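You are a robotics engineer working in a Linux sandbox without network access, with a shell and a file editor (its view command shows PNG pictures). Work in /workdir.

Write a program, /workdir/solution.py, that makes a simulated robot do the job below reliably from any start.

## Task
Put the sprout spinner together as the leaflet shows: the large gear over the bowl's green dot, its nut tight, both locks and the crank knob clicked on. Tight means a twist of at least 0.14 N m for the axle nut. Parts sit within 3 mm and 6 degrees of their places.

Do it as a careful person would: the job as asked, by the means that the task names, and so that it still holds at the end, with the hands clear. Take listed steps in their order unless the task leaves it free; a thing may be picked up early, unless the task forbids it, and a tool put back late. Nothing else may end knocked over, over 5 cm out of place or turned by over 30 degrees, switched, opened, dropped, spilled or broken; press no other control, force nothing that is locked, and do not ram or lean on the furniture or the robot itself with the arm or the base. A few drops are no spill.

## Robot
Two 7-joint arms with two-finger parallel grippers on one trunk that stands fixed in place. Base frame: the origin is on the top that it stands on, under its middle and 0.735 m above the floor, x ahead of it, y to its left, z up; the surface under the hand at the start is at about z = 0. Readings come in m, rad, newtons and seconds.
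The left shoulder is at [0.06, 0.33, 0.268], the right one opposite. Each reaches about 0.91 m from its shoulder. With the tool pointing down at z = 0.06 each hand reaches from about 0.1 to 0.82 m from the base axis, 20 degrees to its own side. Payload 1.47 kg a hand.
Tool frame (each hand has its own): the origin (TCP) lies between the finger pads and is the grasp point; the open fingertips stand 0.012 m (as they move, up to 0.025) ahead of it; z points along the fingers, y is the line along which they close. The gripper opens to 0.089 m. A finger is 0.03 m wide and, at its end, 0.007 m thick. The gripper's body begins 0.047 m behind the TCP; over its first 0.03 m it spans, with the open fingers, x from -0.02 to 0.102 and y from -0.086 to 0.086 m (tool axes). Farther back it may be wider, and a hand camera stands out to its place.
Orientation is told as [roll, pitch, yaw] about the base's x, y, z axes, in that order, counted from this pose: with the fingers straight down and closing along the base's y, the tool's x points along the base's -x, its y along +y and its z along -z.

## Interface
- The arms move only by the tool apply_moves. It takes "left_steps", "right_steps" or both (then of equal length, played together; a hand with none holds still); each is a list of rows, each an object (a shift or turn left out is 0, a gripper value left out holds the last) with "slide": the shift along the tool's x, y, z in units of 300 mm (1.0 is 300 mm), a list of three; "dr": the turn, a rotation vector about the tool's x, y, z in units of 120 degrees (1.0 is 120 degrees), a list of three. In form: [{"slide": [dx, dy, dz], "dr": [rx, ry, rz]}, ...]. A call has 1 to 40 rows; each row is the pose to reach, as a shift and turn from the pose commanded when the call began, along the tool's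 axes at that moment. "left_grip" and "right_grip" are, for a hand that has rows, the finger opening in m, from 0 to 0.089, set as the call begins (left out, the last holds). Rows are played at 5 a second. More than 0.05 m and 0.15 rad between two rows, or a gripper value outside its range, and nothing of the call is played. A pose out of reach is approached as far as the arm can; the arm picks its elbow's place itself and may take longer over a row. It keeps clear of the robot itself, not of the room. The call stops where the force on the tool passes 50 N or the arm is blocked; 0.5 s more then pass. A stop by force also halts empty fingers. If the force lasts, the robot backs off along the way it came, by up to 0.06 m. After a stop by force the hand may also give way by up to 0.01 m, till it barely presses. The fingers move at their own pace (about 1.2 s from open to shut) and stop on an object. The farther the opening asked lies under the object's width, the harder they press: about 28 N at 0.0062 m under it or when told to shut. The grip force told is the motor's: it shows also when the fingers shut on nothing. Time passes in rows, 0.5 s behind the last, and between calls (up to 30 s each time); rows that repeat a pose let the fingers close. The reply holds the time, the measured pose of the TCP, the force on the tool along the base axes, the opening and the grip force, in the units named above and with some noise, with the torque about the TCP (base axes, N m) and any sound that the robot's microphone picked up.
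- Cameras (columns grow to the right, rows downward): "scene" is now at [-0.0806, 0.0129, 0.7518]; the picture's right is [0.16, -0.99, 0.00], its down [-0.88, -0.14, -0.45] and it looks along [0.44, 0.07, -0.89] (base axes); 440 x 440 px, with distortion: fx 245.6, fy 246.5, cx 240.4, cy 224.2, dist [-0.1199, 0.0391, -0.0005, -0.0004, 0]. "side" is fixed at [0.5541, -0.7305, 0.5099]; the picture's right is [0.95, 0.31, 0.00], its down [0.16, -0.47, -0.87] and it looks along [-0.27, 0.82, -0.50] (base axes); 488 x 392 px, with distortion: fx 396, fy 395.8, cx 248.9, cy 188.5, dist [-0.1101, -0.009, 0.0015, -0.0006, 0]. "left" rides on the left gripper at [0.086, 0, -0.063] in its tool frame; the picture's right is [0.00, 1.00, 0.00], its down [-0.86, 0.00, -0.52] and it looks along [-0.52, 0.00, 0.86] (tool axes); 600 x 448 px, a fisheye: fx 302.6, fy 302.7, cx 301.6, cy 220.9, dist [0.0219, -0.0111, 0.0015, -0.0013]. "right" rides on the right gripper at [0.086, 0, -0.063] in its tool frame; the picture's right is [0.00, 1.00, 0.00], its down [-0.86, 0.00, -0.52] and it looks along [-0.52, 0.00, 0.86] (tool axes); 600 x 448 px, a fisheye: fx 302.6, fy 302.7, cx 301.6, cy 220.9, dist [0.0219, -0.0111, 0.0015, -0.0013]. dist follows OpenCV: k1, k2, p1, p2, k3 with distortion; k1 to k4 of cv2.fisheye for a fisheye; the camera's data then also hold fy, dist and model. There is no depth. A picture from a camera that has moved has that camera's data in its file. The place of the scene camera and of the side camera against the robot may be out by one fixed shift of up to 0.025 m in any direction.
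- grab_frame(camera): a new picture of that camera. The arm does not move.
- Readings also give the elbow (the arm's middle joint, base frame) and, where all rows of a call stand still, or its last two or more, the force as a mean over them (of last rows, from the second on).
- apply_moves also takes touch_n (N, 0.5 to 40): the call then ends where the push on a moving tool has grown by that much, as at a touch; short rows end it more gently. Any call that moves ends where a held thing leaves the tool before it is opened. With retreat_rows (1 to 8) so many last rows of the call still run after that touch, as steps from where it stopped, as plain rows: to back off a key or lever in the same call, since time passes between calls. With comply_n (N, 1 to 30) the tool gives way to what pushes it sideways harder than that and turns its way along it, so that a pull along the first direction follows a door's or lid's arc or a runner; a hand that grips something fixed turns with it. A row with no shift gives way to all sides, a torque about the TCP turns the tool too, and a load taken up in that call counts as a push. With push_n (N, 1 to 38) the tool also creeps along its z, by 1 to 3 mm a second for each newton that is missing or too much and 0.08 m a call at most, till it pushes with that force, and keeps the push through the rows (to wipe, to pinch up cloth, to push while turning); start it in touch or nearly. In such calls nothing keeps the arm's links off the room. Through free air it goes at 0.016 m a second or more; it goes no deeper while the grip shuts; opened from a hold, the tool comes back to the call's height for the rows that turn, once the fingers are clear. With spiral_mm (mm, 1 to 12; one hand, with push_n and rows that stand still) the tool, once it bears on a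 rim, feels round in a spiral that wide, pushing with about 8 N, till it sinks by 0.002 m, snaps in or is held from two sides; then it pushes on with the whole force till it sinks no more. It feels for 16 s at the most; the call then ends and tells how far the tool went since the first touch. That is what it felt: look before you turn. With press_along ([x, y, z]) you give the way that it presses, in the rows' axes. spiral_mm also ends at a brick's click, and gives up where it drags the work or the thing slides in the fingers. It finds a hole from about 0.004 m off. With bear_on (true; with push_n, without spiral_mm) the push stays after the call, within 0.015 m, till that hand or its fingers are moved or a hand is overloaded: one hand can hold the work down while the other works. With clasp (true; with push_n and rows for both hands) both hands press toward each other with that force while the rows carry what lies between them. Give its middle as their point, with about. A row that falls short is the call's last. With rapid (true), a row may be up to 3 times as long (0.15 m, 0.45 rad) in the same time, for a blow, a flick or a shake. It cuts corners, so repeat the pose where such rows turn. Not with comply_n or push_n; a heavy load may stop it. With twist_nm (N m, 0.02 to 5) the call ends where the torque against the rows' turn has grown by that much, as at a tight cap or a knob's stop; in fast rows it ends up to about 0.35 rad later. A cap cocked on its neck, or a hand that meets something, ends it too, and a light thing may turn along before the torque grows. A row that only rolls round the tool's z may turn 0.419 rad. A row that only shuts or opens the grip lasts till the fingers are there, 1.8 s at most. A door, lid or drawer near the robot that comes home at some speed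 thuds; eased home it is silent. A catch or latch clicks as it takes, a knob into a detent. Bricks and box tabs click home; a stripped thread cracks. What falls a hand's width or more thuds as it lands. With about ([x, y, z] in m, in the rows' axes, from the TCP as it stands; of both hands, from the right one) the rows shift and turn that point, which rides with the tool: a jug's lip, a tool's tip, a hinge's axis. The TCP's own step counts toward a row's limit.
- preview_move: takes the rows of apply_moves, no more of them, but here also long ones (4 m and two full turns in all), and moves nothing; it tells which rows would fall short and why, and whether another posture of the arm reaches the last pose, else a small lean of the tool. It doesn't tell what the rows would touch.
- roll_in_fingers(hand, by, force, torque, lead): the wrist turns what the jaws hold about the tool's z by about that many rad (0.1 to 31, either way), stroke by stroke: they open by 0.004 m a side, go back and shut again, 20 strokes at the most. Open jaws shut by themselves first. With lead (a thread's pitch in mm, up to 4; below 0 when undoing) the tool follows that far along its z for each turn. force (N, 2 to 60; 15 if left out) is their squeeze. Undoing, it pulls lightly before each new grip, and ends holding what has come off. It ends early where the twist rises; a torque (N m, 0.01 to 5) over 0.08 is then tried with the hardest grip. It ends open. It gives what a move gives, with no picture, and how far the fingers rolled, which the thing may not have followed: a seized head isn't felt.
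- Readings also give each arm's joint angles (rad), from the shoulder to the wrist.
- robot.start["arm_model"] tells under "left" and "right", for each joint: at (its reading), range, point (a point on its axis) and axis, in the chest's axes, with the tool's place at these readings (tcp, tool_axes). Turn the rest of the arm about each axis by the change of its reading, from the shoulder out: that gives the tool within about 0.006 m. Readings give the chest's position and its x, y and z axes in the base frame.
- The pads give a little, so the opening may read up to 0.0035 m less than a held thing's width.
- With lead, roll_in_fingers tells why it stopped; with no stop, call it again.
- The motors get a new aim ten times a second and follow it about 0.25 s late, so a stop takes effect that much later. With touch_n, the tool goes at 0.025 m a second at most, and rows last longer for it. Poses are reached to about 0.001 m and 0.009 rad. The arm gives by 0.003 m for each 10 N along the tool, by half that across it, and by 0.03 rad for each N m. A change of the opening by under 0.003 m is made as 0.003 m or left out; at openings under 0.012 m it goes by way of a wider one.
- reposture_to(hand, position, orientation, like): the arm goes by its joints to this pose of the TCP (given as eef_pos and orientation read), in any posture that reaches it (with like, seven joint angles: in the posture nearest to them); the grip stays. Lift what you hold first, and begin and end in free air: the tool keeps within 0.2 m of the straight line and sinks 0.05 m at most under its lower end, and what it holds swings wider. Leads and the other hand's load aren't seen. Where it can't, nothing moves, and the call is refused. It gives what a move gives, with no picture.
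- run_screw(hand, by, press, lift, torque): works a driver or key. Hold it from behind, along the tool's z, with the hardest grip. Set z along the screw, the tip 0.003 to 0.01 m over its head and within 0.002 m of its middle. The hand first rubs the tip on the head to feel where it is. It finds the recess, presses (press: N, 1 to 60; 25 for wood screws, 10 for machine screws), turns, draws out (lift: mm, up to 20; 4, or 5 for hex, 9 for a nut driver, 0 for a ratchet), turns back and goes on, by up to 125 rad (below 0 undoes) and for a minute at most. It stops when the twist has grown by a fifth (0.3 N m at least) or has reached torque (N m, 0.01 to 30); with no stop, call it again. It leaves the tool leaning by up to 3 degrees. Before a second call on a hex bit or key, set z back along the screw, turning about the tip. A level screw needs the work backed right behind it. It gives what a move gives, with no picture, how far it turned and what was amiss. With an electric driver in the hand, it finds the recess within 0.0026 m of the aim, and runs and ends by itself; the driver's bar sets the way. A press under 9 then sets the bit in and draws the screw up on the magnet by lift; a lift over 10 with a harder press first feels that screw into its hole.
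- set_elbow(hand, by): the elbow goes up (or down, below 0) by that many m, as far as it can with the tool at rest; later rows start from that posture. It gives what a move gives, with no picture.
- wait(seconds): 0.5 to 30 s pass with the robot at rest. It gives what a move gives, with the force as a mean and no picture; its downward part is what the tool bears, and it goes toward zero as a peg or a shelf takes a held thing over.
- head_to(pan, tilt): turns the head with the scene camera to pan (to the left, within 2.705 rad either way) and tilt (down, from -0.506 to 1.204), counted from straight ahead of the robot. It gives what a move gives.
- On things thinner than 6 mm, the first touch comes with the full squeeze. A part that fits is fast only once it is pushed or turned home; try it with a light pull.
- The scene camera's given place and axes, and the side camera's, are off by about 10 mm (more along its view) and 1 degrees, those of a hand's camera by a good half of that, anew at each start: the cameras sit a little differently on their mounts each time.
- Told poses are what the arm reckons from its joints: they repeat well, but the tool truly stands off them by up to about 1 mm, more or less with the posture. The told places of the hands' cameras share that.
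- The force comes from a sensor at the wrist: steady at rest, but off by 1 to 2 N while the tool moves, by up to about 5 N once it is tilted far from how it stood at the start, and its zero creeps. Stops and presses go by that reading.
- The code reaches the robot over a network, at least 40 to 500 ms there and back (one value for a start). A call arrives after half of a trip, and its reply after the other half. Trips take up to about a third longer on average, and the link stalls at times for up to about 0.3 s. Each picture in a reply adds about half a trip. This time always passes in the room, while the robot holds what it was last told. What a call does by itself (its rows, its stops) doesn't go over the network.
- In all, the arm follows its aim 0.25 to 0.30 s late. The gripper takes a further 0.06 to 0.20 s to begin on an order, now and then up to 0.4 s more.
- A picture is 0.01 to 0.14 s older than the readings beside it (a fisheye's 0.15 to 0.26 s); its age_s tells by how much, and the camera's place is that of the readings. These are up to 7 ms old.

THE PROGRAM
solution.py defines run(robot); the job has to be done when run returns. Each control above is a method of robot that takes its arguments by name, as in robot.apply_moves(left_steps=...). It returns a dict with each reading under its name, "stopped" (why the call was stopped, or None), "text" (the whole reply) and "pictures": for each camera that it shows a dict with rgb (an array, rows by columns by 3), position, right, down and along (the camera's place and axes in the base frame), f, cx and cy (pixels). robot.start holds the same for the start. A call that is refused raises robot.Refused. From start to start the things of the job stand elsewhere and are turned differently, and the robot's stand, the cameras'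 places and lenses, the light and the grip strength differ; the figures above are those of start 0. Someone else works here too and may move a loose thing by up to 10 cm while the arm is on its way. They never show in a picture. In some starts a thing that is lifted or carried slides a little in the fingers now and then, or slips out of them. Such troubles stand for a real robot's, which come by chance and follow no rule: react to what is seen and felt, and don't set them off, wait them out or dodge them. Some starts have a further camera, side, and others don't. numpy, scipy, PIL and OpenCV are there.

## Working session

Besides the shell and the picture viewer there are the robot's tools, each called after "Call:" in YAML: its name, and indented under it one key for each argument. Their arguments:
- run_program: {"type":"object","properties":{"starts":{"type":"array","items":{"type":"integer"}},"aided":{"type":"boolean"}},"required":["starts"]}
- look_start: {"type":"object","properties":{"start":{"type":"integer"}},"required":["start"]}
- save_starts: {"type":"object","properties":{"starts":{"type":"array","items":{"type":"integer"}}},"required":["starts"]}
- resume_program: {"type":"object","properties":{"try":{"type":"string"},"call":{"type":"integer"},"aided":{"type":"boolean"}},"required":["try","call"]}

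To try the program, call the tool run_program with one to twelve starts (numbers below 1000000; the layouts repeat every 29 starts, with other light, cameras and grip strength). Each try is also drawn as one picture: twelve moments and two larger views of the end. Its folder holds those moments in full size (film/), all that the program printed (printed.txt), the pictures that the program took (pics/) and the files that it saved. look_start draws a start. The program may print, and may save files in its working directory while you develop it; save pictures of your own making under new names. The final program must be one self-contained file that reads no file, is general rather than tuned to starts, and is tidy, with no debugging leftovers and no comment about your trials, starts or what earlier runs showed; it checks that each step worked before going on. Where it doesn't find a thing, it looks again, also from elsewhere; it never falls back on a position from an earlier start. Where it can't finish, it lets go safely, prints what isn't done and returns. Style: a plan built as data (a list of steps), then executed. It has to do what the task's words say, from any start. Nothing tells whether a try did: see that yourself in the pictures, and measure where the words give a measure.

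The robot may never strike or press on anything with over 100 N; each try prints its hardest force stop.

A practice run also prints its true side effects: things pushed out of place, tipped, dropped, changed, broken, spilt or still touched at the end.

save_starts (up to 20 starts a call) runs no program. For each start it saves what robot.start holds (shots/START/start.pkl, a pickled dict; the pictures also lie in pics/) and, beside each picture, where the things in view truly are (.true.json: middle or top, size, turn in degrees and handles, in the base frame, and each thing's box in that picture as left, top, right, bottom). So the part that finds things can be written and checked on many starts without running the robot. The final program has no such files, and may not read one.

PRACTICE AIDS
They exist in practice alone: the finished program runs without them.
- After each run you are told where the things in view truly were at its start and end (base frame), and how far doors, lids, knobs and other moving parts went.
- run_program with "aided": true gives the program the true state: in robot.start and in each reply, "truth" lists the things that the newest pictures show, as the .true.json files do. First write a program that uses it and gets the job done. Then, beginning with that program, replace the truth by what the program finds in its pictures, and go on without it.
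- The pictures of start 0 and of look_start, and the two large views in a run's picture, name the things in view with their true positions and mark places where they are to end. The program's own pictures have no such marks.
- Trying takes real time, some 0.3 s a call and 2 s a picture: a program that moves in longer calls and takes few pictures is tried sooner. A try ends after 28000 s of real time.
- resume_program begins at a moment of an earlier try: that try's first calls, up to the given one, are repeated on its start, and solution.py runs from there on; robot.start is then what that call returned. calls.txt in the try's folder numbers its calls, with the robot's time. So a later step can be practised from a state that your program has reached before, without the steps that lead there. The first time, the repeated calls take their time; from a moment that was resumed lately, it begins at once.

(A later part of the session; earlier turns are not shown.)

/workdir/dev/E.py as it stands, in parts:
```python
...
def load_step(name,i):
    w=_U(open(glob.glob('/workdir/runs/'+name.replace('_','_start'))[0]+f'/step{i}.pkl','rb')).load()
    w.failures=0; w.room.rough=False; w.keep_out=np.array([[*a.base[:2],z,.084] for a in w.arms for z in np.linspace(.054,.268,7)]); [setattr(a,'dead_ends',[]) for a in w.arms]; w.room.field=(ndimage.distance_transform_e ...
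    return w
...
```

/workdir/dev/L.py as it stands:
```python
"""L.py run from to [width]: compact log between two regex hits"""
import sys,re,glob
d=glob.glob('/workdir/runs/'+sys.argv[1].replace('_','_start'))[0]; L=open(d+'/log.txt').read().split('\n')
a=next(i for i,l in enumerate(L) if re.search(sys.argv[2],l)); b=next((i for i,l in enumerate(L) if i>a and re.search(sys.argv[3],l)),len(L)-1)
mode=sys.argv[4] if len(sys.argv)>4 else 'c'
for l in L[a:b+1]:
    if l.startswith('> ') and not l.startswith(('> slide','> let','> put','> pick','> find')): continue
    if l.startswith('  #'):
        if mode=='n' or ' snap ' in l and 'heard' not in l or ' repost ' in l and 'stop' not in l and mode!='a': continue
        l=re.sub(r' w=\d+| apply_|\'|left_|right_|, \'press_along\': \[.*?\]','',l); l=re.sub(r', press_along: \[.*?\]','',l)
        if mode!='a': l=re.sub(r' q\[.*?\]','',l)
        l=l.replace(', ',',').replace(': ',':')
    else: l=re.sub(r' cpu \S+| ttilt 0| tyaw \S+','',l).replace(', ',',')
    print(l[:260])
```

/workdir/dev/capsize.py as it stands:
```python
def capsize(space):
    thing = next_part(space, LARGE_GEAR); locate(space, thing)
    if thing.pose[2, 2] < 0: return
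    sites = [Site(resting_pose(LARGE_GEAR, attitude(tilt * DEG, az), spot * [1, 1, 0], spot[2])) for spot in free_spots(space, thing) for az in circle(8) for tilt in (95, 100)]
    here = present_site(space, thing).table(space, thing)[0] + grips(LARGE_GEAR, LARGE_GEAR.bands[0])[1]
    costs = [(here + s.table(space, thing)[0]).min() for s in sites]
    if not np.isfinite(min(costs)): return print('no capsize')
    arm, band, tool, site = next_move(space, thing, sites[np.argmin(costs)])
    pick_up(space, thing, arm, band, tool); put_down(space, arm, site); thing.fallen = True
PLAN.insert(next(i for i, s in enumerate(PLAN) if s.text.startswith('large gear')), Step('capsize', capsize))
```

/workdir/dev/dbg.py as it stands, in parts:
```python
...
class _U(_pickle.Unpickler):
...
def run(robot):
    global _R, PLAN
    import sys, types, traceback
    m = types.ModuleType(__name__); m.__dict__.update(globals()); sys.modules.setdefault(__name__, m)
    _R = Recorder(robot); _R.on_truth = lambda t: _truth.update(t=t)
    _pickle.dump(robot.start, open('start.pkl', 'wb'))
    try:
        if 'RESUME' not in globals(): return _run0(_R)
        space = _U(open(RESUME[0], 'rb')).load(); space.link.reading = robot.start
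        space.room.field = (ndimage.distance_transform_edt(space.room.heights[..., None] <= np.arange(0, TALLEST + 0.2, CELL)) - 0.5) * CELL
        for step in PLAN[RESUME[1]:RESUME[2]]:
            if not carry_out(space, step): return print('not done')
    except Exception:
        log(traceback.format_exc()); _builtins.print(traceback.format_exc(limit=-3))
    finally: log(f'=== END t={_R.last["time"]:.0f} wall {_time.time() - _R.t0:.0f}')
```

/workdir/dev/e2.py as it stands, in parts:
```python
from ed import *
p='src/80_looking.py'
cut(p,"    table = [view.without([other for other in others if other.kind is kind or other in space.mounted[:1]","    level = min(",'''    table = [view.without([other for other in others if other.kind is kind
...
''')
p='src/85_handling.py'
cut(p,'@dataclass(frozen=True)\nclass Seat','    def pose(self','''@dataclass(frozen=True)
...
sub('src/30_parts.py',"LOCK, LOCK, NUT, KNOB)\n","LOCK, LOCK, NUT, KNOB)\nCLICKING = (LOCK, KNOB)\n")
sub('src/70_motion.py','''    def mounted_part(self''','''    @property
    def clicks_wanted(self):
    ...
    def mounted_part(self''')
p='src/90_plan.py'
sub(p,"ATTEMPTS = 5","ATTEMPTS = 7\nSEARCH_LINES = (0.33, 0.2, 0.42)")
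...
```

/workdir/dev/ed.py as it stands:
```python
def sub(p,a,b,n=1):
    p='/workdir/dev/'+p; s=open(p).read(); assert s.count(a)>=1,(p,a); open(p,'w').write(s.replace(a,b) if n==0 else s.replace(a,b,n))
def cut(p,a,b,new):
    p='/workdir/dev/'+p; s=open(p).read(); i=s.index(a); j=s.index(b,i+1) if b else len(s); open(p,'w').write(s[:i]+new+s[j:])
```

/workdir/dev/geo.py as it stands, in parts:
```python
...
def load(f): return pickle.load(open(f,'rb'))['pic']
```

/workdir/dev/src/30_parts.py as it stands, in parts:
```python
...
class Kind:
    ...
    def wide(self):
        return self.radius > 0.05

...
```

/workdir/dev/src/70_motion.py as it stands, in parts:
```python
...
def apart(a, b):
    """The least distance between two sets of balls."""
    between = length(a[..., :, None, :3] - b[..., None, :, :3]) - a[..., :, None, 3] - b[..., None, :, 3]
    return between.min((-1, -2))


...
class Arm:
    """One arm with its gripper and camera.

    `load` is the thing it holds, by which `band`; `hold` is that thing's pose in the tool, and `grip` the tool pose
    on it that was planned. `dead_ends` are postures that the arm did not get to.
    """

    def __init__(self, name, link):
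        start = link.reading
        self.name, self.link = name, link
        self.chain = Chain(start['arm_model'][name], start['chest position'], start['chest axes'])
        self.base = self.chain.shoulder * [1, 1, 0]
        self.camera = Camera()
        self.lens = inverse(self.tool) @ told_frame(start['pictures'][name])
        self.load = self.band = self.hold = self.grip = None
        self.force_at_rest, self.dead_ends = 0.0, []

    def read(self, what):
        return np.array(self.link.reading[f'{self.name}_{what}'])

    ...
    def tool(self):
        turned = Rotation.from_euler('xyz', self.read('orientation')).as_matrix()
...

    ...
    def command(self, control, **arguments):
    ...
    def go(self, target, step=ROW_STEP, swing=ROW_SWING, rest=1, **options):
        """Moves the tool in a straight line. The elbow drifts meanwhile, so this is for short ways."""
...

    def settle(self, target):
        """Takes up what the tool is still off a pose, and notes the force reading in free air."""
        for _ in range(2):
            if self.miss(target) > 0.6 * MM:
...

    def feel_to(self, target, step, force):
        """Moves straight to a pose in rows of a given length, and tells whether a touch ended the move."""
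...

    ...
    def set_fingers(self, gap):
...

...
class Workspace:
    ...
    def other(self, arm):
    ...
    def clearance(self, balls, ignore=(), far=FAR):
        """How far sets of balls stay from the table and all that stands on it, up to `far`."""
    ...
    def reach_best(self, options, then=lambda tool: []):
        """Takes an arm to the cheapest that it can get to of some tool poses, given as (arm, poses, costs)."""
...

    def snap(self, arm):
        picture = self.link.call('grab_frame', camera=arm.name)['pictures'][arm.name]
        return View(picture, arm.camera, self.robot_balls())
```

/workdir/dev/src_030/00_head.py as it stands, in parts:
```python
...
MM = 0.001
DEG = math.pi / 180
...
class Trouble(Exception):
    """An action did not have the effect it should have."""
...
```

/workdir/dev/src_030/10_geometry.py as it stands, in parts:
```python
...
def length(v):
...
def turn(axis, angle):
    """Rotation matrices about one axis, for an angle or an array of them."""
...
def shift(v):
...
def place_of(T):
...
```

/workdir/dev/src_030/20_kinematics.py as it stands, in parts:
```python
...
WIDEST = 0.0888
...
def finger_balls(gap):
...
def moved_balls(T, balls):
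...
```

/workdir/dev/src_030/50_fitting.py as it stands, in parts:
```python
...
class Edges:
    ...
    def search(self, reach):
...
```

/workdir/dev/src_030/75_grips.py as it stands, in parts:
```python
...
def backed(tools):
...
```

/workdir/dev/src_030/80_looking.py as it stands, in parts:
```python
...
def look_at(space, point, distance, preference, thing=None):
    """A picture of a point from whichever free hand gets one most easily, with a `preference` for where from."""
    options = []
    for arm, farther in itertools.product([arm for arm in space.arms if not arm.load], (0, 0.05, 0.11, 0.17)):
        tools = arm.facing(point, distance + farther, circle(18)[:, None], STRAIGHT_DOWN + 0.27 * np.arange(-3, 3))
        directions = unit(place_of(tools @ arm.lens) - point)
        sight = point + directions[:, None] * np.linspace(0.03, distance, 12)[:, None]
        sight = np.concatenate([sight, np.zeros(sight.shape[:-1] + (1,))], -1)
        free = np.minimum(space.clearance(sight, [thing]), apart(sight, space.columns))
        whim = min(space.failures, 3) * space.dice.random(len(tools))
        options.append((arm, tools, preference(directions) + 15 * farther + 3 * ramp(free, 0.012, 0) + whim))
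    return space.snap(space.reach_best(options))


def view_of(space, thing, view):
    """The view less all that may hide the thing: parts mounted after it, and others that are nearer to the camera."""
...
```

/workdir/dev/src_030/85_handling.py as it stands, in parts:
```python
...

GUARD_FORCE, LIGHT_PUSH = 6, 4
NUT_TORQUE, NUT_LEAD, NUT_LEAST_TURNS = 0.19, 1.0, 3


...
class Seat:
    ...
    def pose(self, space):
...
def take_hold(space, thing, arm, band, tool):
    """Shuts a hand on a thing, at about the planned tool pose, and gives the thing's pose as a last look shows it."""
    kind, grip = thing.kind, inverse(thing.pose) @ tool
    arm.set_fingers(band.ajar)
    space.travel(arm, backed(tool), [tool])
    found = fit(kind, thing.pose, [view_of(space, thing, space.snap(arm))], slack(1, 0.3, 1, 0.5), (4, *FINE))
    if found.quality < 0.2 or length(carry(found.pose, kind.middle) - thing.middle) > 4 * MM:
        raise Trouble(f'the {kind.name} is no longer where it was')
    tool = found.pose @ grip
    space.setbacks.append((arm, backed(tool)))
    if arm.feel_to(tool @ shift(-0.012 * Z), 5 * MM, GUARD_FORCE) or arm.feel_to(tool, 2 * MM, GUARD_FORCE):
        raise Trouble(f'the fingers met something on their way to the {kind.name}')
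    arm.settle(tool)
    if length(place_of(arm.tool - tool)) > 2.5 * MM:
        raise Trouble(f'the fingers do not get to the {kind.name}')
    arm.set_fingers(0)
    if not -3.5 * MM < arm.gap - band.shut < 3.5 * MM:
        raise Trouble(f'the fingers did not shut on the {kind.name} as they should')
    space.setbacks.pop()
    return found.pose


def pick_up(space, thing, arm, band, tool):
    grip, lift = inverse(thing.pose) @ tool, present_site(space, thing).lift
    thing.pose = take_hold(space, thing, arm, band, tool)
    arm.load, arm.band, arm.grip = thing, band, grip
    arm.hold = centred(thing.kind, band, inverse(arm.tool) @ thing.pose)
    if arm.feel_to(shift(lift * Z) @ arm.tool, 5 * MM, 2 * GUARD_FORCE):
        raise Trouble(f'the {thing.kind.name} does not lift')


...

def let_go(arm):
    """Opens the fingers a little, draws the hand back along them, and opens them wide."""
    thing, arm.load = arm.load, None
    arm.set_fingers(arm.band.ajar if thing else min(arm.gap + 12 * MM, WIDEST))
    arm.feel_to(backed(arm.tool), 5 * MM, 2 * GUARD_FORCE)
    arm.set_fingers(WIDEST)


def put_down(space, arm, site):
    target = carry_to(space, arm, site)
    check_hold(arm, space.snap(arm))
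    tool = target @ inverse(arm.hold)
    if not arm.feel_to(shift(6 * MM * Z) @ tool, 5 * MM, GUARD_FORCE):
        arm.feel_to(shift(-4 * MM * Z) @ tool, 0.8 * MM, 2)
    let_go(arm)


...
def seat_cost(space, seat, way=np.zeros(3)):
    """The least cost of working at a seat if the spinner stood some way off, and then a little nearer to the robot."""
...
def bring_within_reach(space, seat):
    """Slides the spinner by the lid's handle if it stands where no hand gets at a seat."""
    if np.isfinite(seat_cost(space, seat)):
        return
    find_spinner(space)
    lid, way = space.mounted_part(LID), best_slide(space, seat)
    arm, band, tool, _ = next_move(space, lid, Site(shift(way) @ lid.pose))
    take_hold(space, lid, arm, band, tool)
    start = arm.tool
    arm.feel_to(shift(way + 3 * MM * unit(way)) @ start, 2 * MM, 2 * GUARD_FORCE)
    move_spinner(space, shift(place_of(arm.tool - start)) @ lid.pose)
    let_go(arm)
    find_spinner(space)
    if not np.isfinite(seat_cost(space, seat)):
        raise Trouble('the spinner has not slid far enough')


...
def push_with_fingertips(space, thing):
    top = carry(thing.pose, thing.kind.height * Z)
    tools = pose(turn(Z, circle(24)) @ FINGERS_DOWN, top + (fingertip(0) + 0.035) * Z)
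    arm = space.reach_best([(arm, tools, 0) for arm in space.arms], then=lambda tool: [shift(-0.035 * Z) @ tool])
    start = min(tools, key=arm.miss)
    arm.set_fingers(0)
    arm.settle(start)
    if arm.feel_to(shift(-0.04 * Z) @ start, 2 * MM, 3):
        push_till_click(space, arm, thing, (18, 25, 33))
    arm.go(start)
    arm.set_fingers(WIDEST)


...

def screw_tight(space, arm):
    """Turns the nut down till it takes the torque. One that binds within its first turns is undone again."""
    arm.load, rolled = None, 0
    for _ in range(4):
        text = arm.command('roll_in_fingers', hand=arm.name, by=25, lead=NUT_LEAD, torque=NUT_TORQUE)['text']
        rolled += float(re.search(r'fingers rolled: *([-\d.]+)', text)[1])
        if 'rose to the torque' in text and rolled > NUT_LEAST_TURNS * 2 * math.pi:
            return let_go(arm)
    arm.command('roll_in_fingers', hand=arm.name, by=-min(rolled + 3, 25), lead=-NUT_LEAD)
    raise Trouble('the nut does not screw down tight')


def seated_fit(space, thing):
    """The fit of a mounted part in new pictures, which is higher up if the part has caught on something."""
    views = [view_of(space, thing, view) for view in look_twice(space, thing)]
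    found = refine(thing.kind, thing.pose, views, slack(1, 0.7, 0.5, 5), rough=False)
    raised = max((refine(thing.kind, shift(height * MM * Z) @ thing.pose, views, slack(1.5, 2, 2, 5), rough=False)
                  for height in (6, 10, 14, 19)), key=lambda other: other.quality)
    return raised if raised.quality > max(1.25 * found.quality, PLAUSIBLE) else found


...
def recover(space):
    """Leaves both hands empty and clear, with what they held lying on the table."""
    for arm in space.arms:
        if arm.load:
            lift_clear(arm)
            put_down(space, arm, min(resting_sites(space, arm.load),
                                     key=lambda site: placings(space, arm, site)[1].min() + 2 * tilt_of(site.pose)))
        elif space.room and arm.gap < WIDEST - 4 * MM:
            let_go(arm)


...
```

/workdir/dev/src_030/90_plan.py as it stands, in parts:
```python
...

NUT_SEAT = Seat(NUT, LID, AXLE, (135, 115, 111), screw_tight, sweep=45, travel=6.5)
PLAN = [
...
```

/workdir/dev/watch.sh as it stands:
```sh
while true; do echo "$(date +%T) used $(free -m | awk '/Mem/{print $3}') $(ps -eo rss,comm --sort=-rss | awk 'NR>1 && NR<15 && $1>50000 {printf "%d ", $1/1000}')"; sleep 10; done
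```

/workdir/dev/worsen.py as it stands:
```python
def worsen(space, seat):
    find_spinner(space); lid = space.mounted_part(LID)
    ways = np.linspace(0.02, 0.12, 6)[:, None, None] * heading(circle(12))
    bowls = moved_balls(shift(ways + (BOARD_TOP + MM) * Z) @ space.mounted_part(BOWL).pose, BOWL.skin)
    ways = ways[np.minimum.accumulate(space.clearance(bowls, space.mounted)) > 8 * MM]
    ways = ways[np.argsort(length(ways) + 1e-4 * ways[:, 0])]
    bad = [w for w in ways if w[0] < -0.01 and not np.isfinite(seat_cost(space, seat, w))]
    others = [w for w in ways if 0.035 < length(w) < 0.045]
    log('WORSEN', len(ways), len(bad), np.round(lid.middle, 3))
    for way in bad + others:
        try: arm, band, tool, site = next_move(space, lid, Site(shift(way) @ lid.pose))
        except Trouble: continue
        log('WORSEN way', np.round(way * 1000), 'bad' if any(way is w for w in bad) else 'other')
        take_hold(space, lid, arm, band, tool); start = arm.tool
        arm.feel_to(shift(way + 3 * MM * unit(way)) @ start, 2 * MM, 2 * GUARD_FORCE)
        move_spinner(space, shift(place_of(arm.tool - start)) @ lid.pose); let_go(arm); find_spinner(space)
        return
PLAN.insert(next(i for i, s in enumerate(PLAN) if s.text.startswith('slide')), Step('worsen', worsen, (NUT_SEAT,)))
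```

```bash
cd /workdir/dev; grep -h "roll_i" ../runs/032_start153/log.txt | cut -c1-220; grep -n "let_go\|set_fingers(WIDEST)" src/*.py; cat > e1.py <<'EOF'
from ed import *
M, H, L = 'src/70_motion.py', 'src/85_handling.py', 'src/80_looking.py'
sub(M, '''    on it that was planned. `dead_ends` are postures that the arm did not get to.
''', '''    on it that was planned. The fingers are `engaged` from their last approach to a part till they have drawn back.
    `dead_ends` are postures that the arm did not get to.
''')
sub(M, "self.force_at_rest, self.dead_ends = 0.0, []", "self.engaged, self.force_at_rest, self.dead_ends = False, 0.0, []")
sub(M, '''    def snap(self, arm):''', '''    def open_hand(self, arm):
        """Opens the fingers wide, unless a thing or the robot itself is in their way."""
        fingers = moved_balls(arm.tool, finger_balls(WIDEST))
        if arm.gap < WIDEST - 2 * MM and self.clearance(fingers) > 2 * MM and apart(fingers, self.keep_out) > 0:
            arm.set_fingers(WIDEST)

    def snap(self, arm):''')
sub(L, '''    return space.snap(space.reach_best(options))


def view_of''', '''    arm = space.reach_best(options)
    space.open_hand(arm)
    return space.snap(arm)


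def view_of''')
sub(H, '''GUARD_FORCE, LIGHT_PUSH = 6, 4
NUT_TORQUE, NUT_LEAD, NUT_LEAST_TURNS = 0.19, 1.0, 3
''', '''GUARD_FORCE, LIGHT_PUSH, SLIDING_FORCE, HEAVIEST_PART = 6, 4, 20, 5
NUT_TORQUE, NUT_LEAD, NUT_LEAST_TURNS = 0.19, 1.0, 3
NUT_SWEEP, LONG_STROKE_ROOM = 45, 0.21
''')
sub(H, '''    space.setbacks.append((arm, backed(tool)))
''', '''    space.setbacks.append((arm, backed(tool)))
    arm.engaged = True
''')
sub(H, '''    if arm.feel_to(shift(lift * Z) @ arm.tool, 5 * MM, 2 * GUARD_FORCE):
        raise Trouble(f'the {thing.kind.name} does not lift')
''', '''    start = arm.tool
    for height in (8 * MM, lift):
        snagged = arm.feel_to(shift(height * Z) @ start, 5 * MM, 2 * GUARD_FORCE)
        if snagged or arm.force_at_rest - arm.read('contact_force')[2] > HEAVIEST_PART:
            arm.feel_to(start, 2 * MM, SLIDING_FORCE)
            let_go(space, arm)
            raise Trouble(f'the {thing.kind.name} does not lift freely')
''')
sub(H, '''def pick_up(space, thing, arm, band, tool):
''', '''def pick_up(space, thing, arm, band, tool):
    """Takes a part and lifts it, and sets it back if it snags or something else hangs on it."""
''')
cut(H, 'def let_go(arm):', 'def put_down', '''def let_go(space, arm):
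    """Opens the fingers a little, draws the hand back along them, and opens them wide."""
    thing, arm.load = arm.load, None
    arm.set_fingers(arm.band.ajar if thing else min(arm.gap + 12 * MM, WIDEST))
    arm.feel_to(backed(arm.tool), 5 * MM, 2 * GUARD_FORCE)
    arm.engaged = False
    space.open_hand(arm)


''')
sub(H, 'let_go(arm)', 'let_go(space, arm)', 0)
sub(H, '''    """Slides the spinner by the lid's handle if it stands where no hand gets at a seat."""
    if np.isfinite(seat_cost(space, seat)):
''', '''    """Slides the spinner by the lid's handle if a seat seems out of reach. Failing that, it is tried where it is."""
    if np.isfinite(seat_cost(space, seat)) or space.failures > 4:
''')
sub(H, "@ start, 2 * MM, 2 * GUARD_FORCE)\n    move_spinner", "@ start, 2 * MM, SLIDING_FORCE)\n    move_spinner")
sub(H, '''    arm.set_fingers(0)
    arm.settle(start)
''', '''    arm.set_fingers(0)
    arm.settle(start)
    arm.engaged = True
''')
sub(H, '''    arm.go(start)
    arm.set_fingers(WIDEST)
''', '''    arm.go(start)
    arm.engaged = False
''')
cut(H, 'def screw_tight', 'def seated_fit', '''def screw_tight(space, arm):
    """Turns the nut down till it takes the torque. One that binds within its first turns is undone again.

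    Beside a column the robot's own long strokes would wedge the hand, so there it is wound back for each short one.
    """
    cramped = min(length((place_of(arm.tool) - other.base)[:2]) for other in space.arms) < LONG_STROKE_ROOM
    stroke, wound_back = 2 * NUT_SWEEP * DEG if cramped else 25, turn(Z, NUT_SWEEP * DEG) @ arm.tool[:3, :3]
    arm.load, rolled = None, 0
    for _ in range(40 if cramped else 4):
        if cramped:
            arm.go(pose(wound_back, place_of(arm.tool)))
        text = arm.command('roll_in_fingers', hand=arm.name, by=stroke, lead=NUT_LEAD, torque=NUT_TORQUE)['text']
        rolled += float(re.search(r'fingers rolled: *([-\\d.]+)', text)[1])
        if 'rose to the torque' in text and rolled > NUT_LEAST_TURNS * 2 * math.pi:
            return let_go(space, arm)
    arm.command('roll_in_fingers', hand=arm.name, by=-min(rolled + 3, 25), lead=-NUT_LEAD)
    raise Trouble('the nut does not screw down tight')


''')
sub(H, "elif space.room and arm.gap < WIDEST - 4 * MM:", "elif arm.engaged:")
sub('src/90_plan.py', 'screw_tight, sweep=45', 'screw_tight, sweep=NUT_SWEEP')
sub('worsen.py', 'let_go(arm)', 'let_go(space, arm)')
sub('worsen.py', '2 * GUARD_FORCE', 'SLIDING_FORCE')
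sub('dbg.py', "space = _U(open(RESUME[0], 'rb')).load(); space.link.reading = robot.start", "space = _U(open(RESUME[0], 'rb')).load(); space.link.reading = robot.start; [setattr(a, 'engaged', False) for a in space.arms]")
sub('E.py', "[setattr(a,'dead_ends',[]) for a in w.arms];", "[(setattr(a,'dead_ends',[]),setattr(a,'engaged',False)) for a in w.arms];")
EOF
python e1.py; cat > resume.py <<'EOF'
RESUME = ('/workdir/runs/032_start150/step13.pkl', 13, 16)
EOF
python build.py /workdir/dev/resume.py /workdir/dev/worsen.py /workdir/dev/capsize.py /workdir/dev/rec.py /workdir/dev/dbg.py; awk 'length>120' src/*.py; (nohup bash watch.sh > /tmp/watch.log 2>&1 &)
```

```text
  #373 t=793.0 w=1407 roll_i {'hand': 'right', 'by': 25, 'lead': 1.0, 'torque': 0.19} p[220.5, -274.2, 141.0] F[0.0, 0.6, -0.3] M[-0.08, 0.0, 0.0] gap 36.0 q[-0.15, -1.32, 0.52, 3.07, 0.51, 1.39, 1.55] fingers rolled: 18
  #374 t=855.5 w=1617 roll_i {'hand': 'right', 'by': 25, 'lead': 1.0, 'torque': 0.19} p[221.5, -273.7, 139.0] F[0.0, 0.0, -0.4] M[-0.01, 0.0, 0.0] gap 36.0 q[-0.22, -1.36, 0.59, 3.07, 0.58, 1.42, 2.02] fingers rolled: 16
  #375 t=880.2 w=1696 roll_i {'hand': 'right', 'by': 25, 'lead': 1.0, 'torque': 0.19} p[221.7, -273.5, 138.5] F[-0.2, 0.2, -0.3] M[-0.03, -0.03, -0.01] gap 36.5 q[0.09, -1.24, 0.28, 3.09, 0.28, 1.28, 0.92] fingers rolled
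src/80_looking.py:139:        arm.set_fingers(WIDEST)
src/85_handling.py:124:def let_go(arm):
src/85_handling.py:129:    arm.set_fingers(WIDEST)
src/85_handling.py:138:    let_go(arm)
src/85_handling.py:214:    let_go(arm)
src/85_handling.py:274:    let_go(arm)
src/85_handling.py:299:    arm.set_fingers(WIDEST)
src/85_handling.py:307:    let_go(arm)
src/85_handling.py:331:            return let_go(arm)
src/85_handling.py:436:            let_go(arm)
src/85_handling.py:447:                let_go(arm)
2698 lines
```

Call:
resume_program:
  try: "032_start150"
  call: 424
  aided: true

```text
start 150: the program ran to its end; ended at 1242 s after 147 calls; force stops 0; side effects: none; picture: runs/033_start150/film.png
truly, at the start (base frame, m): spinner bowl middle [0.341, -0.171, 0.052], turned -86.0 degrees; spinner basket middle [0.451, 0.204, 0.04], turned -58.0 degrees; drive disc middle [0.201, 0.233, 0.033], turned -108.0 degrees; spinner lid middle [0.4, -0.5, 0.024], turned -90.0 degrees; small gear middle [0.442, 0.022, 0.02], turned -107.0 degrees; large gear middle [0.161, -0.433, 0.016], turned 152.0 degrees; lid lock middle [0.156, -0.006, 0.01], turned 154.0 degrees; lid lock middle [0.249, -0.699, 0.01], turned -16.0 degrees; axle nut middle [0.442, -0.321, 0.013], turned 69.0 degrees; black crank knob middle [0.318, -0.35, 0.01], turned 167.0 degrees; spinner parts board middle [0.338, 0.116, 0.005], turned -92.0 degrees; sprout spinner leaflet middle [0.617, -0.187, 0.133], turned -91.0 degrees
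truly, at the end (base frame, m): spinner bowl middle [0.265, -0.214, 0.052], turned -88.0 degrees; spinner basket middle [0.265, -0.214, 0.04], turned -90.0 degrees; drive disc middle [0.265, -0.214, 0.087], turned -59.0 degrees; spinner lid middle [0.265, -0.214, 0.1], turned -87.0 degrees; small gear middle [0.265, -0.214, 0.1], turned -179.0 degrees; large gear middle [0.217, -0.216, 0.101], turned 140.0 degrees; lid lock middle [0.269, -0.306, 0.101], turned 147.0 degrees; lid lock middle [0.261, -0.122, 0.101], turned 44.0 degrees; axle nut middle [0.217, -0.216, 0.118], turned 168.0 degrees; black crank knob middle [0.197, -0.199, 0.12], turned -169.0 degrees; spinner parts board middle [0.338, 0.116, 0.005], turned -92.0 degrees
click the knob onto the crank pin: no arm gets to where it is needed
take the hands clear: the right hand finds no way from the spinner
take the hands clear: the right hand finds no way from the spinner
take the hands clear: the right hand finds no way from the spinner
take the hands clear: the robot finds no way for the right arm
```

```bash
cd /workdir; sort -k3 -n /tmp/watch.log | tail -2; python dev/L.py 033_150 "STEP 13" "END" a 2>/dev/null | grep -v "snap" > /tmp/l.txt; grep -n "slide_on True" /tmp/l.txt; sed -n '22,30p' /tmp/l.txt | cut -c1-240; echo ...; sed -n '68,200p' /tmp/l.txt | cut -c1-240
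```

```text
23:27:50 used 469 136 
23:27:10 used 483 157 
35:< slide_on True short -0.1 off [-0.2,0.0]
175:< slide_on True short -0.5 off [-0.2,0.5]
  #19 t=784.2 {steps:10,touch_n:12} p[442.5,-321.2,81.7] F[0.1,1.1,1.0] M[-0.16,0.01,0.0] gap 24.3 q[-0.04,-0.02,0.06,2.54,0.0,0.64,2.21]
< pick_up q 0.71 seen 1.00 nut mid[441.5,-321.4,63.2] tilt 0.5 yaw -41.6 ERR[-0.5,-0.4,50.2]
  #20 t=786.7 repost {hand:right} p[218.0,-216.4,180.5] F[0.2,1.1,1.1] M[-0.16,0.02,0.0] gap 24.3 q[0.63,-1.06,-0.0,2.94,-0.01,1.27,1.1]
  #21 t=787.5 repost {hand:right} p[218.4,-216.1,166.8] F[0.2,1.2,1.1] M[-0.17,0.01,0.01] gap 24.3 q[0.61,-1.05,0.02,2.97,0.01,1.22,1.08]
< check_hold q 0.23 seen 0.56 far 0.25 change [0.0,0.0,0.0,-0.0,0.0,0.0] nut mid[217.7,-216.3,148.3] tilt 0.3 yaw 57.0 ERR[-0.3,-0.3,0.3]
< check_spinner True q 0.60 seen 0.52 lid mid[264.7,-214.1,99.9] tilt 0.0 yaw -87.0 ERR[-1.3,-0.1,-0.1]
> slide_on nut right
  #23 t=788.6 {steps:2} p[218.0,-217.3,167.2] F[0.1,1.0,1.2] M[-0.14,0.01,-0.01] gap 24.3 q[0.61,-1.08,0.02,2.98,0.01,1.23,1.08]
  #24 t=790.2 {steps:5,touch_n:6} p[217.6,-216.6,150.2] F[0.2,0.9,1.2] M[-0.14,0.02,0.0] gap 24.3 q[0.61,-1.05,0.02,3.02,0.02,1.17,1.08]
...
  #61 t=991.6 {steps:16} p[216.2,-215.8,137.9] F[-0.4,0.9,1.2] M[-0.12,-0.06,-0.01] gap 37.1 q[0.5,-1.04,0.16,3.05,0.15,1.13,0.21]
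  #62 t=999.2 roll_i {hand:right,by:1.5708,lead:1.0,torque:0.19} p[216.1,-215.4,137.6] F[0.0,0.7,1.5] M[-0.11,0.0,0.0] gap 37.1 q[0.17,-1.13,0.51,3.03,0.49,1.23,1.49] fingers rolled:1.571 strokes:2
  #63 t=1003.0 {steps:16} p[216.2,-215.1,137.1] F[-0.2,0.8,1.6] M[-0.13,-0.03,0.0] gap 37.1 q[0.5,-1.04,0.16,3.05,0.15,1.13,0.2]
  #64 t=1010.8 roll_i {hand:right,by:1.5708,lead:1.0,torque:0.19} p[215.9,-215.6,137.1] F[-0.3,0.8,1.4] M[-0.12,-0.05,-0.01] gap 36.5 q[0.18,-1.14,0.52,3.04,0.49,1.23,1.5] fingers rolled:1.571 strokes:2
  #65 t=1014.6 {steps:16} p[215.9,-215.6,137.0] F[-0.1,0.9,1.3] M[-0.13,-0.02,-0.01] gap 36.5 q[0.5,-1.05,0.15,3.06,0.15,1.13,0.2]
  #66 t=1022.2 roll_i {hand:right,by:1.5708,lead:1.0,torque:0.19} p[215.9,-215.3,136.7] F[0.0,0.9,1.2] M[-0.12,0.0,0.0] gap 37.1 q[0.18,-1.14,0.51,3.04,0.49,1.23,1.49] fingers rolled:1.571 strokes:2
  #67 t=1026.0 {steps:16} p[216.3,-215.5,137.2] F[-0.2,1.0,1.5] M[-0.15,-0.03,-0.01] gap 37.1 q[0.5,-1.04,0.15,3.05,0.15,1.13,0.2]
  #68 t=1033.8 roll_i {hand:right,by:1.5708,lead:1.0,torque:0.19} p[216.0,-215.5,136.8] F[0.0,0.9,1.4] M[-0.13,-0.01,0.0] gap 37.1 q[0.18,-1.13,0.51,3.03,0.49,1.23,1.49] fingers rolled:1.571 strokes:2
  #69 t=1037.6 {steps:16} p[216.0,-215.5,136.4] F[-0.1,1.0,1.3] M[-0.13,-0.01,0.0] gap 37.1 q[0.5,-1.04,0.16,3.05,0.15,1.13,0.2]
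  #70 t=1045.5 roll_i {hand:right,by:1.5708,lead:1.0,torque:0.19} p[216.1,-215.3,136.2] F[-0.1,1.0,1.3] M[-0.14,-0.01,0.01] gap 37.1 q[0.18,-1.13,0.51,3.04,0.49,1.22,1.5] fingers rolled:1.571 strokes:2
  #71 t=1049.3 {steps:16} p[216.0,-215.4,136.4] F[0.0,1.2,1.3] M[-0.16,0.0,-0.01] gap 37.1 q[0.5,-1.04,0.16,3.06,0.15,1.12,0.2]
  #72 t=1056.8 roll_i {hand:right,by:1.5708,lead:1.0,torque:0.19} p[216.0,-215.1,136.1] F[0.0,0.9,1.6] M[-0.12,0.01,0.0] gap 37.1 q[0.18,-1.13,0.52,3.04,0.49,1.22,1.5] fingers rolled:1.571 strokes:2
  #73 t=1060.6 {steps:16} p[216.0,-215.0,136.0] F[-0.2,1.0,1.3] M[-0.14,-0.04,0.01] gap 37.1 q[0.5,-1.04,0.16,3.05,0.15,1.12,0.2]
  #74 t=1068.2 roll_i {hand:right,by:1.5708,lead:1.0,torque:0.19} p[216.1,-215.3,135.6] F[-0.1,1.0,1.3] M[-0.15,-0.01,0.0] gap 36.5 q[0.18,-1.13,0.51,3.03,0.49,1.22,1.49] fingers rolled:1.571 strokes:2
  #75 t=1072.0 {steps:16} p[216.1,-215.4,135.8] F[-0.2,1.0,1.1] M[-0.14,-0.03,-0.01] gap 36.5 q[0.5,-1.04,0.16,3.05,0.15,1.12,0.2]
  #76 t=1087.0 roll_i {hand:right,by:1.5708,lead:1.0,torque:0.19} p[216.4,-215.1,135.4] F[-0.2,1.0,1.3] M[-0.16,-0.03,-0.01] gap 36.5 q[0.18,-1.12,0.5,3.03,0.48,1.22,1.45] fingers rolled:1.082 strokes:3 stopped:the twist at the wrist rose t
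> let_go right
  #77 t=1088.0 {steps:1,grip:0.0485} p[216.4,-215.1,135.4] F[-0.1,0.9,1.4] M[-0.13,-0.02,-0.01] gap 48.3 q[0.18,-1.12,0.5,3.03,0.48,1.22,1.45]
  #78 t=1091.6 {steps:15,touch_n:12} p[216.2,-215.2,201.1] F[-0.3,0.6,1.1] M[-0.09,-0.05,0.0] gap 48.3 q[0.13,-1.17,0.4,2.87,0.37,1.42,1.44]
  #79 t=1093.2 {steps:1,grip:0.0888} p[216.2,-215.2,201.0] F[-0.2,0.8,1.1] M[-0.11,-0.03,0.0] gap 88.3 q[0.13,-1.17,0.4,2.87,0.37,1.42,1.44]
=== STEP 14 click the knob onto the crank pin call 79 t=1093
> find_crank_pin
  #80 t=1095.5 repost {hand:right} p[191.1,-160.7,173.1] F[-0.4,1.1,1.2] M[-0.04,-0.04,0.01] gap 88.3 q[1.19,-0.44,0.02,2.63,-0.26,1.44,2.7]
   marks [0.5,0.6499999761581421,4.800000190734863]
   refine q 0.73 seen 0.80 large gear mid[216.1,-216.5,96.5] tilt 0.1 yaw 140.1 ERR[-0.9,-0.5,-1.0]
   marks [0.5,0.6499999761581421,4.800000190734863]
< find_crank_pin large gear mid[216.1,-216.5,96.5] tilt 0.0 yaw 140.1 ERR[-0.9,-0.5,-1.0]
  #82 t=1099.5 repost {hand:right} p[267.7,-244.2,166.1] F[-0.3,1.0,0.9] M[-0.11,-0.1,0.05] gap 88.3 q[0.32,-0.39,0.0,2.58,0.07,1.39,0.12]
  #83 t=1103.1 repost {hand:right} p[325.3,-391.5,180.1] F[-0.1,0.8,1.1] M[-0.19,-0.03,0.0] gap 88.3 q[-0.52,-0.35,-0.03,2.55,0.4,1.34,-2.47]
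  #84 t=1104.3 repost {hand:right} p[325.4,-391.2,67.0] F[-0.3,0.9,0.8] M[-0.17,-0.04,0.0] gap 88.3 q[-0.48,-0.07,-0.04,2.66,0.5,0.98,-2.63]
< best_nearby q 0.57 knob mid[318.1,-351.4,9.5] tilt 90.0 yaw -11.8 ERR[0.1,-1.4,-0.5] ttilt 90
  #86 t=1105.9 repost {hand:right} p[326.4,-391.6,180.7] F[-0.2,1.1,0.9] M[-0.2,-0.04,0.01] gap 88.3 q[-0.54,-0.34,-0.02,2.54,0.4,1.34,-2.47]
  #87 t=1109.8 repost {hand:right} p[328.3,-360.9,78.5] F[-0.3,1.0,0.9] M[-0.14,-0.07,0.02] gap 88.3 q[-0.21,-0.21,0.0,2.72,0.17,0.88,0.37]
< best_nearby q 0.60 knob mid[317.9,-351.5,9.5] tilt 90.0 yaw -12.8 ERR[-0.1,-1.5,-0.5] ttilt 90
< locate knob mid[317.9,-351.5,9.5] tilt 90.0 yaw -12.8 ERR[-0.1,-1.5,-0.5] ttilt 90
< next_move right a75 u3 d3.5 t15 SEAT
> pick_up knob right
  #89 t=1115.7 {steps:1,grip:0.031} p[328.4,-360.9,78.5] F[-0.4,0.8,1.3] M[-0.14,-0.1,0.01] gap 30.4 q[-0.21,-0.21,0.0,2.72,0.17,0.88,0.37]
  #90 t=1116.8 repost {hand:right} p[347.7,-358.1,94.1] F[-0.1,0.9,0.8] M[-0.1,-0.06,0.03] gap 30.4 q[-0.15,-0.18,0.03,2.62,0.04,0.96,0.08]
  #92 t=1119.9 {steps:12,touch_n:6} p[334.3,-354.2,43.1] F[0.0,1.1,1.1] M[-0.15,-0.04,0.04] gap 30.4 q[-0.14,-0.07,0.03,2.71,0.05,0.76,0.07]
  #93 t=1122.1 {steps:8,touch_n:6} p[331.7,-354.4,31.5] F[-0.2,1.1,1.1] M[-0.15,-0.06,0.03] gap 30.4 q[-0.14,-0.03,0.04,2.72,0.04,0.72,0.08]
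  #94 t=1123.1 {steps:2} p[331.7,-354.5,31.4] F[0.0,1.1,1.1] M[-0.15,-0.05,0.03] gap 30.4 q[-0.14,-0.04,0.03,2.72,0.05,0.72,0.07]
  #95 t=1124.1 {steps:2} p[331.0,-353.1,31.7] F[-0.1,1.0,1.2] M[-0.14,-0.05,0.03] gap 30.4 q[-0.14,-0.04,0.04,2.73,0.04,0.71,0.08]
  #96 t=1125.4 {steps:1,grip:0.0} p[331.0,-353.1,31.6] F[-0.1,1.0,1.0] M[-0.14,-0.06,0.02] gap 19.2 q[-0.14,-0.04,0.04,2.73,0.04,0.71,0.08]
  #97 t=1126.6 {steps:3,touch_n:12} p[331.6,-353.4,39.4] F[0.0,1.0,0.9] M[-0.13,-0.05,0.01] gap 19.2 q[-0.14,-0.07,0.04,2.72,0.04,0.74,0.08]
  #98 t=1129.2 {steps:10,touch_n:12} p[330.3,-353.1,81.3] F[-0.1,1.2,0.9] M[-0.18,-0.05,0.03] gap 19.2 q[-0.14,-0.2,0.03,2.7,0.04,0.91,0.08]
< pick_up q 0.54 seen 1.00 knob mid[317.0,-350.5,59.3] tilt 90.4 yaw -12.3 ERR[-1.0,-0.5,49.3] ttilt 90
< travel TROUBLE the right arm does not reach there
< travel TROUBLE the right arm does not reach there
< travel TROUBLE the right arm does not reach there
< travel TROUBLE the right arm does not reach there
< carry_to TROUBLE no arm gets to where it is needed
PRINT click the knob onto the crank pin: no arm gets to where it is needed
  #99 t=1133.6 {steps:19,touch_n:12} p[330.5,-353.3,166.8] F[-0.1,1.1,1.0] M[-0.16,-0.06,0.02] gap 19.2 q[-0.13,-0.39,0.03,2.58,0.04,1.22,0.09]
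> put_down right
  #100 t=1135.2 repost {hand:left} p[479.1,329.5,360.1] F[0.9,0.2,-0.2] M[-0.03,0.11,0.01] gap 89.0 q[-0.0,-0.2,0.0,1.87,0.0,1.46,1.37]
  #101 t=1137.4 repost {hand:right} p[259.3,29.1,180.2] F[0.1,1.0,1.0] M[-0.09,-0.01,0.01] gap 19.2 q[0.89,0.05,0.14,2.09,0.05,1.25,0.23]
  #102 t=1138.5 repost {hand:right} p[259.5,29.6,91.9] F[-0.3,1.3,1.5] M[-0.12,-0.09,0.03] gap 19.2 q[1.01,0.19,0.03,2.2,0.06,1.0,0.21]
< check_hold q 0.21 seen 0.48 far 0.23 change [0.0,-0.0,0.0,-0.0,0.0,-0.0] knob mid[249.9,20.4,69.8] tilt 90.0 yaw 44.9 ERR[-1.1,1.4,-0.2] ttilt 90
  #104 t=1141.2 {steps:10,touch_n:6} p[259.6,28.5,47.3] F[-0.2,1.2,1.1] M[-0.14,-0.07,0.03] gap 18.9 q[1.0,0.28,0.04,2.22,0.06,0.88,0.21]
  #105 t=1143.8 {steps:14,touch_n:2} p[259.9,28.9,41.6] F[0.0,1.2,1.5] M[-0.12,-0.03,0.01] gap 18.9 q[1.0,0.29,0.04,2.23,0.06,0.86,0.2] stopped in row 10 (right hand):the force on the tool changed by as much as was asked; the commanded pose
> let_go right
  #106 t=1145.0 {steps:1,grip:0.031} p[259.9,28.9,41.5] F[0.0,1.1,1.1] M[-0.11,-0.03,0.01] gap 30.7 q[1.0,0.29,0.04,2.23,0.06,0.86,0.2]
  #107 t=1148.4 {steps:14,touch_n:12} p[270.7,40.3,104.5] F[0.2,1.0,0.9] M[-0.1,0.0,0.0] gap 30.7 q[0.99,0.21,0.04,2.13,0.06,1.04,0.21]
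  #108 t=1150.0 {steps:1,grip:0.0888} p[270.8,40.3,104.3] F[-0.1,0.9,1.0] M[-0.09,-0.03,0.0] gap 88.3 q[0.99,0.21,0.04,2.13,0.06,1.04,0.21]
> find_crank_pin
  #109 t=1153.8 repost {hand:right} p[219.2,-207.9,181.0] F[0.0,1.1,0.9] M[-0.15,-0.04,0.03] gap 88.3 q[0.47,-0.81,-0.03,2.81,0.18,1.33,-2.4]
   marks [1.100000023841858,1.1399999856948853,4.809999942779541]
   refine q 0.65 seen 0.84 large gear mid[216.4,-216.4,96.1] tilt 0.2 yaw 139.9 ERR[-0.5,-0.4,-1.4]
   marks [1.100000023841858,1.1399999856948853,4.809999942779541]
< find_crank_pin large gear mid[216.4,-216.4,96.1] tilt 0.0 yaw 139.9 ERR[-0.6,-0.4,-1.4]
  #111 t=1155.8 repost {hand:right} p[289.7,6.8,180.3] F[0.1,1.2,0.7] M[-0.17,-0.05,0.07] gap 88.3 q[0.66,0.04,0.06,2.17,0.49,1.25,-2.3]
  #112 t=1156.9 repost {hand:right} p[289.3,6.8,77.3] F[0.0,1.3,1.0] M[-0.17,-0.09,0.07] gap 88.3 q[0.66,0.23,0.09,2.25,0.55,1.0,-2.42]
< best_nearby q 0.66 knob mid[252.3,15.4,19.5] tilt 90.0 yaw 45.5 ERR[-1.7,-1.6,-0.5] ttilt 90
  #114 t=1158.6 repost {hand:right} p[290.4,7.0,250.7] F[-0.3,1.1,0.8] M[-0.14,-0.09,0.05] gap 88.3 q[0.62,-0.04,0.09,2.05,0.47,1.43,-2.22]
  #115 t=1160.9 repost {hand:right} p[480.3,-328.3,359.3] F[-0.3,1.0,1.1] M[-0.14,-0.05,0.0] gap 88.3 q[0.03,-0.19,-0.02,1.87,-0.0,1.46,-2.42]
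  #116 t=1163.5 repost {hand:left} p[261.5,23.5,87.2] F[1.1,-0.1,-0.3] M[0.0,0.15,-0.03] gap 89.0 q[0.83,-0.08,0.05,2.6,0.44,0.67,1.22]
< best_nearby q 0.61 knob mid[252.5,15.5,19.5] tilt 90.0 yaw 45.1 ERR[-1.5,-1.5,-0.5] ttilt 90
< locate knob mid[252.5,15.5,19.5] tilt 90.0 yaw 45.1 ERR[-1.5,-1.5,-0.5] ttilt 90
< next_move right a-90 u-0 d5.0 t5 SEAT
> pick_up knob right
  #118 t=1167.2 {steps:1,grip:0.031} p[480.9,-329.9,360.4] F[-0.1,1.3,1.0] M[-0.18,-0.02,0.0] gap 30.4 q[0.02,-0.19,-0.02,1.86,-0.0,1.47,-2.42]
  #119 t=1169.8 repost {hand:left} p[479.6,328.8,360.2] F[0.8,0.2,-0.1] M[-0.02,0.09,0.0] gap 89.0 q[-0.0,-0.2,0.0,1.87,0.0,1.46,1.22]
  #120 t=1171.8 repost {hand:right} p[255.2,28.7,180.4] F[0.1,1.1,1.2] M[-0.14,0.03,-0.02] gap 30.4 q[1.05,-0.13,0.06,2.32,-0.1,0.98,-2.76]
  #121 t=1172.9 repost {hand:right} p[255.0,28.6,104.5] F[-0.5,1.3,1.1] M[-0.17,-0.06,0.0] gap 30.4 q[1.04,0.01,0.06,2.41,-0.12,0.75,-2.73]
  #123 t=1176.0 {steps:12,touch_n:6} p[258.8,25.2,52.1] F[0.0,1.2,1.1] M[-0.17,0.01,0.0] gap 30.4 q[1.02,0.14,0.06,2.45,-0.16,0.59,-2.7]
  #124 t=1178.1 {steps:8,touch_n:6} p[259.5,25.1,39.4] F[-0.1,1.2,1.1] M[-0.16,0.0,-0.01] gap 30.4 q[1.03,0.17,0.06,2.45,-0.19,0.55,-2.68]
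  #125 t=1179.1 {steps:2} p[258.3,24.5,39.6] F[0.1,1.1,0.9] M[-0.16,0.01,0.0] gap 30.4 q[1.02,0.17,0.06,2.46,-0.18,0.55,-2.7]
  #126 t=1180.1 {steps:2} p[259.6,25.0,39.2] F[0.0,1.1,1.3] M[-0.14,0.0,0.0] gap 30.4 q[1.02,0.17,0.06,2.45,-0.18,0.55,-2.7]
  #127 t=1181.3 {steps:1,grip:0.0} p[259.7,24.9,39.1] F[0.0,0.9,1.0] M[-0.12,0.01,0.0] gap 18.9 q[1.02,0.17,0.06,2.45,-0.18,0.55,-2.69]
  #128 t=1182.5 {steps:3,touch_n:12} p[259.8,25.1,47.2] F[-0.1,1.0,0.9] M[-0.12,0.0,-0.01] gap 18.9 q[1.02,0.15,0.06,2.45,-0.18,0.57,-2.7]
  #129 t=1185.0 {steps:10,touch_n:12} p[259.0,25.0,89.7] F[-0.1,1.1,0.9] M[-0.14,-0.02,-0.01] gap 18.9 q[1.01,0.04,0.08,2.43,-0.14,0.71,-2.73]
< pick_up q 0.63 seen 1.00 knob mid[251.6,15.6,70.2] tilt 90.5 yaw 45.0 ERR[-2.4,-1.4,50.2] ttilt 90
  #130 t=1189.1 repost {hand:right} p[351.3,-190.4,322.9] F[0.1,1.0,1.2] M[-0.13,0.13,-0.08] gap 18.9 q[0.54,-1.03,0.09,2.76,-0.35,0.87,-2.14]
  #131 t=1190.9 repost {hand:right} p[232.9,-171.3,261.4] F[-0.1,0.9,1.1] M[-0.1,0.09,-0.06] gap 18.9 q[1.39,-1.11,0.06,2.88,-0.67,1.43,-1.28]
  #132 t=1192.7 repost {hand:right} p[203.5,-165.8,304.0] F[-0.3,0.5,1.6] M[-0.09,0.21,-0.07] gap 18.9 q[2.22,-1.19,0.04,2.99,-1.0,1.98,-0.44]
  #133 t=1194.7 repost {hand:right} p[178.7,-197.1,187.9] F[-0.1,1.5,1.4] M[-0.01,0.2,-0.2] gap 18.9 q[2.15,-0.08,0.09,2.92,-0.75,1.8,-0.21]
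< check_hold q 0.50 seen 0.52 far 0.51 change [-0.3,0.0,0.5,0.0,0.0,-0.0] knob mid[197.0,-200.6,177.3] tilt 0.1 yaw -5.0 ERR[-1.0,0.4,-0.7]
< check_spinner True q 0.38 seen 0.19 lid mid[265.1,-213.9,100.8] tilt 0.0 yaw -87.0 ERR[0.1,-0.9,0.8]
> slide_on knob right
  #135 t=1195.8 {steps:2} p[178.9,-196.0,188.0] F[-0.3,1.3,1.2] M[-0.01,0.17,-0.17] gap 18.9 q[2.15,-0.08,0.08,2.92,-0.75,1.8,-0.21]
  #136 t=1198.4 {steps:10,touch_n:6} p[179.1,-197.2,147.5] F[-0.2,1.6,1.0] M[-0.02,0.14,-0.21] gap 18.9 q[2.12,0.13,0.08,2.88,-0.77,1.68,-0.09]
  #137 t=1199.4 {steps:2} p[179.0,-197.1,147.6] F[-0.1,1.6,1.2] M[-0.01,0.16,-0.2] gap 18.9 q[2.12,0.13,0.08,2.88,-0.77,1.68,-0.09]
  #138 t=1201.3 {steps:18,touch_n:3} p[179.2,-196.8,143.1] F[-0.2,1.3,1.2] M[-0.01,0.16,-0.15] gap 18.9 q[2.12,0.16,0.08,2.88,-0.77,1.66,-0.07] stopped in row 7 (right hand):the force on the tool changed by as much as was asked; the command
  #139 t=1203.1 {steps:6,push_n:5.2} p[179.2,-196.9,143.0] F[-0.8,1.5,5.2] M[-0.02,0.15,-0.18] gap 18.9 q[2.12,0.16,0.08,2.87,-0.77,1.66,-0.06]
  #140 t=1208.1 {steps:6,push_n:11.2,spiral_mm:4} p[177.7,-196.3,131.1] F[-0.4,1.5,3.1] M[-0.01,0.16,-0.18] gap 18.9 q[2.11,0.26,0.08,2.84,-0.78,1.65,-0.01] the right tool went since the first touch:[-0.0014,0.0007,-0.0118] stopped in row 6
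  #141 t=1209.9 {steps:6,push_n:5.2} p[177.7,-196.3,131.0] F[-0.7,1.6,5.7] M[-0.02,0.14,-0.19] gap 18.9 q[2.11,0.26,0.08,2.84,-0.78,1.65,-0.01]
< slide_on True short -0.5 off [-0.2,0.5]
> let_go right
  #143 t=1213.7 {steps:1,grip:0.031} p[177.4,-195.8,130.0] F[-0.4,1.2,1.3] M[-0.01,0.17,-0.14] gap 30.4 q[2.11,0.28,0.08,2.83,-0.78,1.65,-0.0]
  #144 t=1217.1 {steps:14,touch_n:12} p[113.6,-184.9,125.3] F[0.1,1.0,1.1] M[0.0,0.14,-0.12] gap 30.4 q[2.18,0.36,0.18,2.67,-0.62,1.74,-0.01]
=== STEP 15 take the hands clear call 144 t=1217
PRINT take the hands clear: the right hand finds no way from the spinner
PRINT take the hands clear: the right hand finds no way from the spinner
PRINT take the hands clear: the right hand finds no way from the spinner
  #145 t=1240.3 repost {hand:right} p[-161.1,-102.9,144.1] F[-0.1,1.0,1.1] M[-0.16,0.1,-0.09] gap 30.4 q[2.48,0.12,0.28,2.28,-0.58,1.5,0.05]
  #146 t=1241.5 repost {hand:right} p[-418.5,-235.2,365.5] F[-0.7,0.6,0.8] M[-0.13,-0.08,-0.02] gap 30.4 q[2.87,-0.12,0.29,1.89,-0.52,1.26,0.1]
  #147 REFUSED reposture_to {hand:right} it found no way there; nothing moved
PRINT take the hands clear: the robot finds no way for the right arm
=== END t=1242 wall 1207
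```

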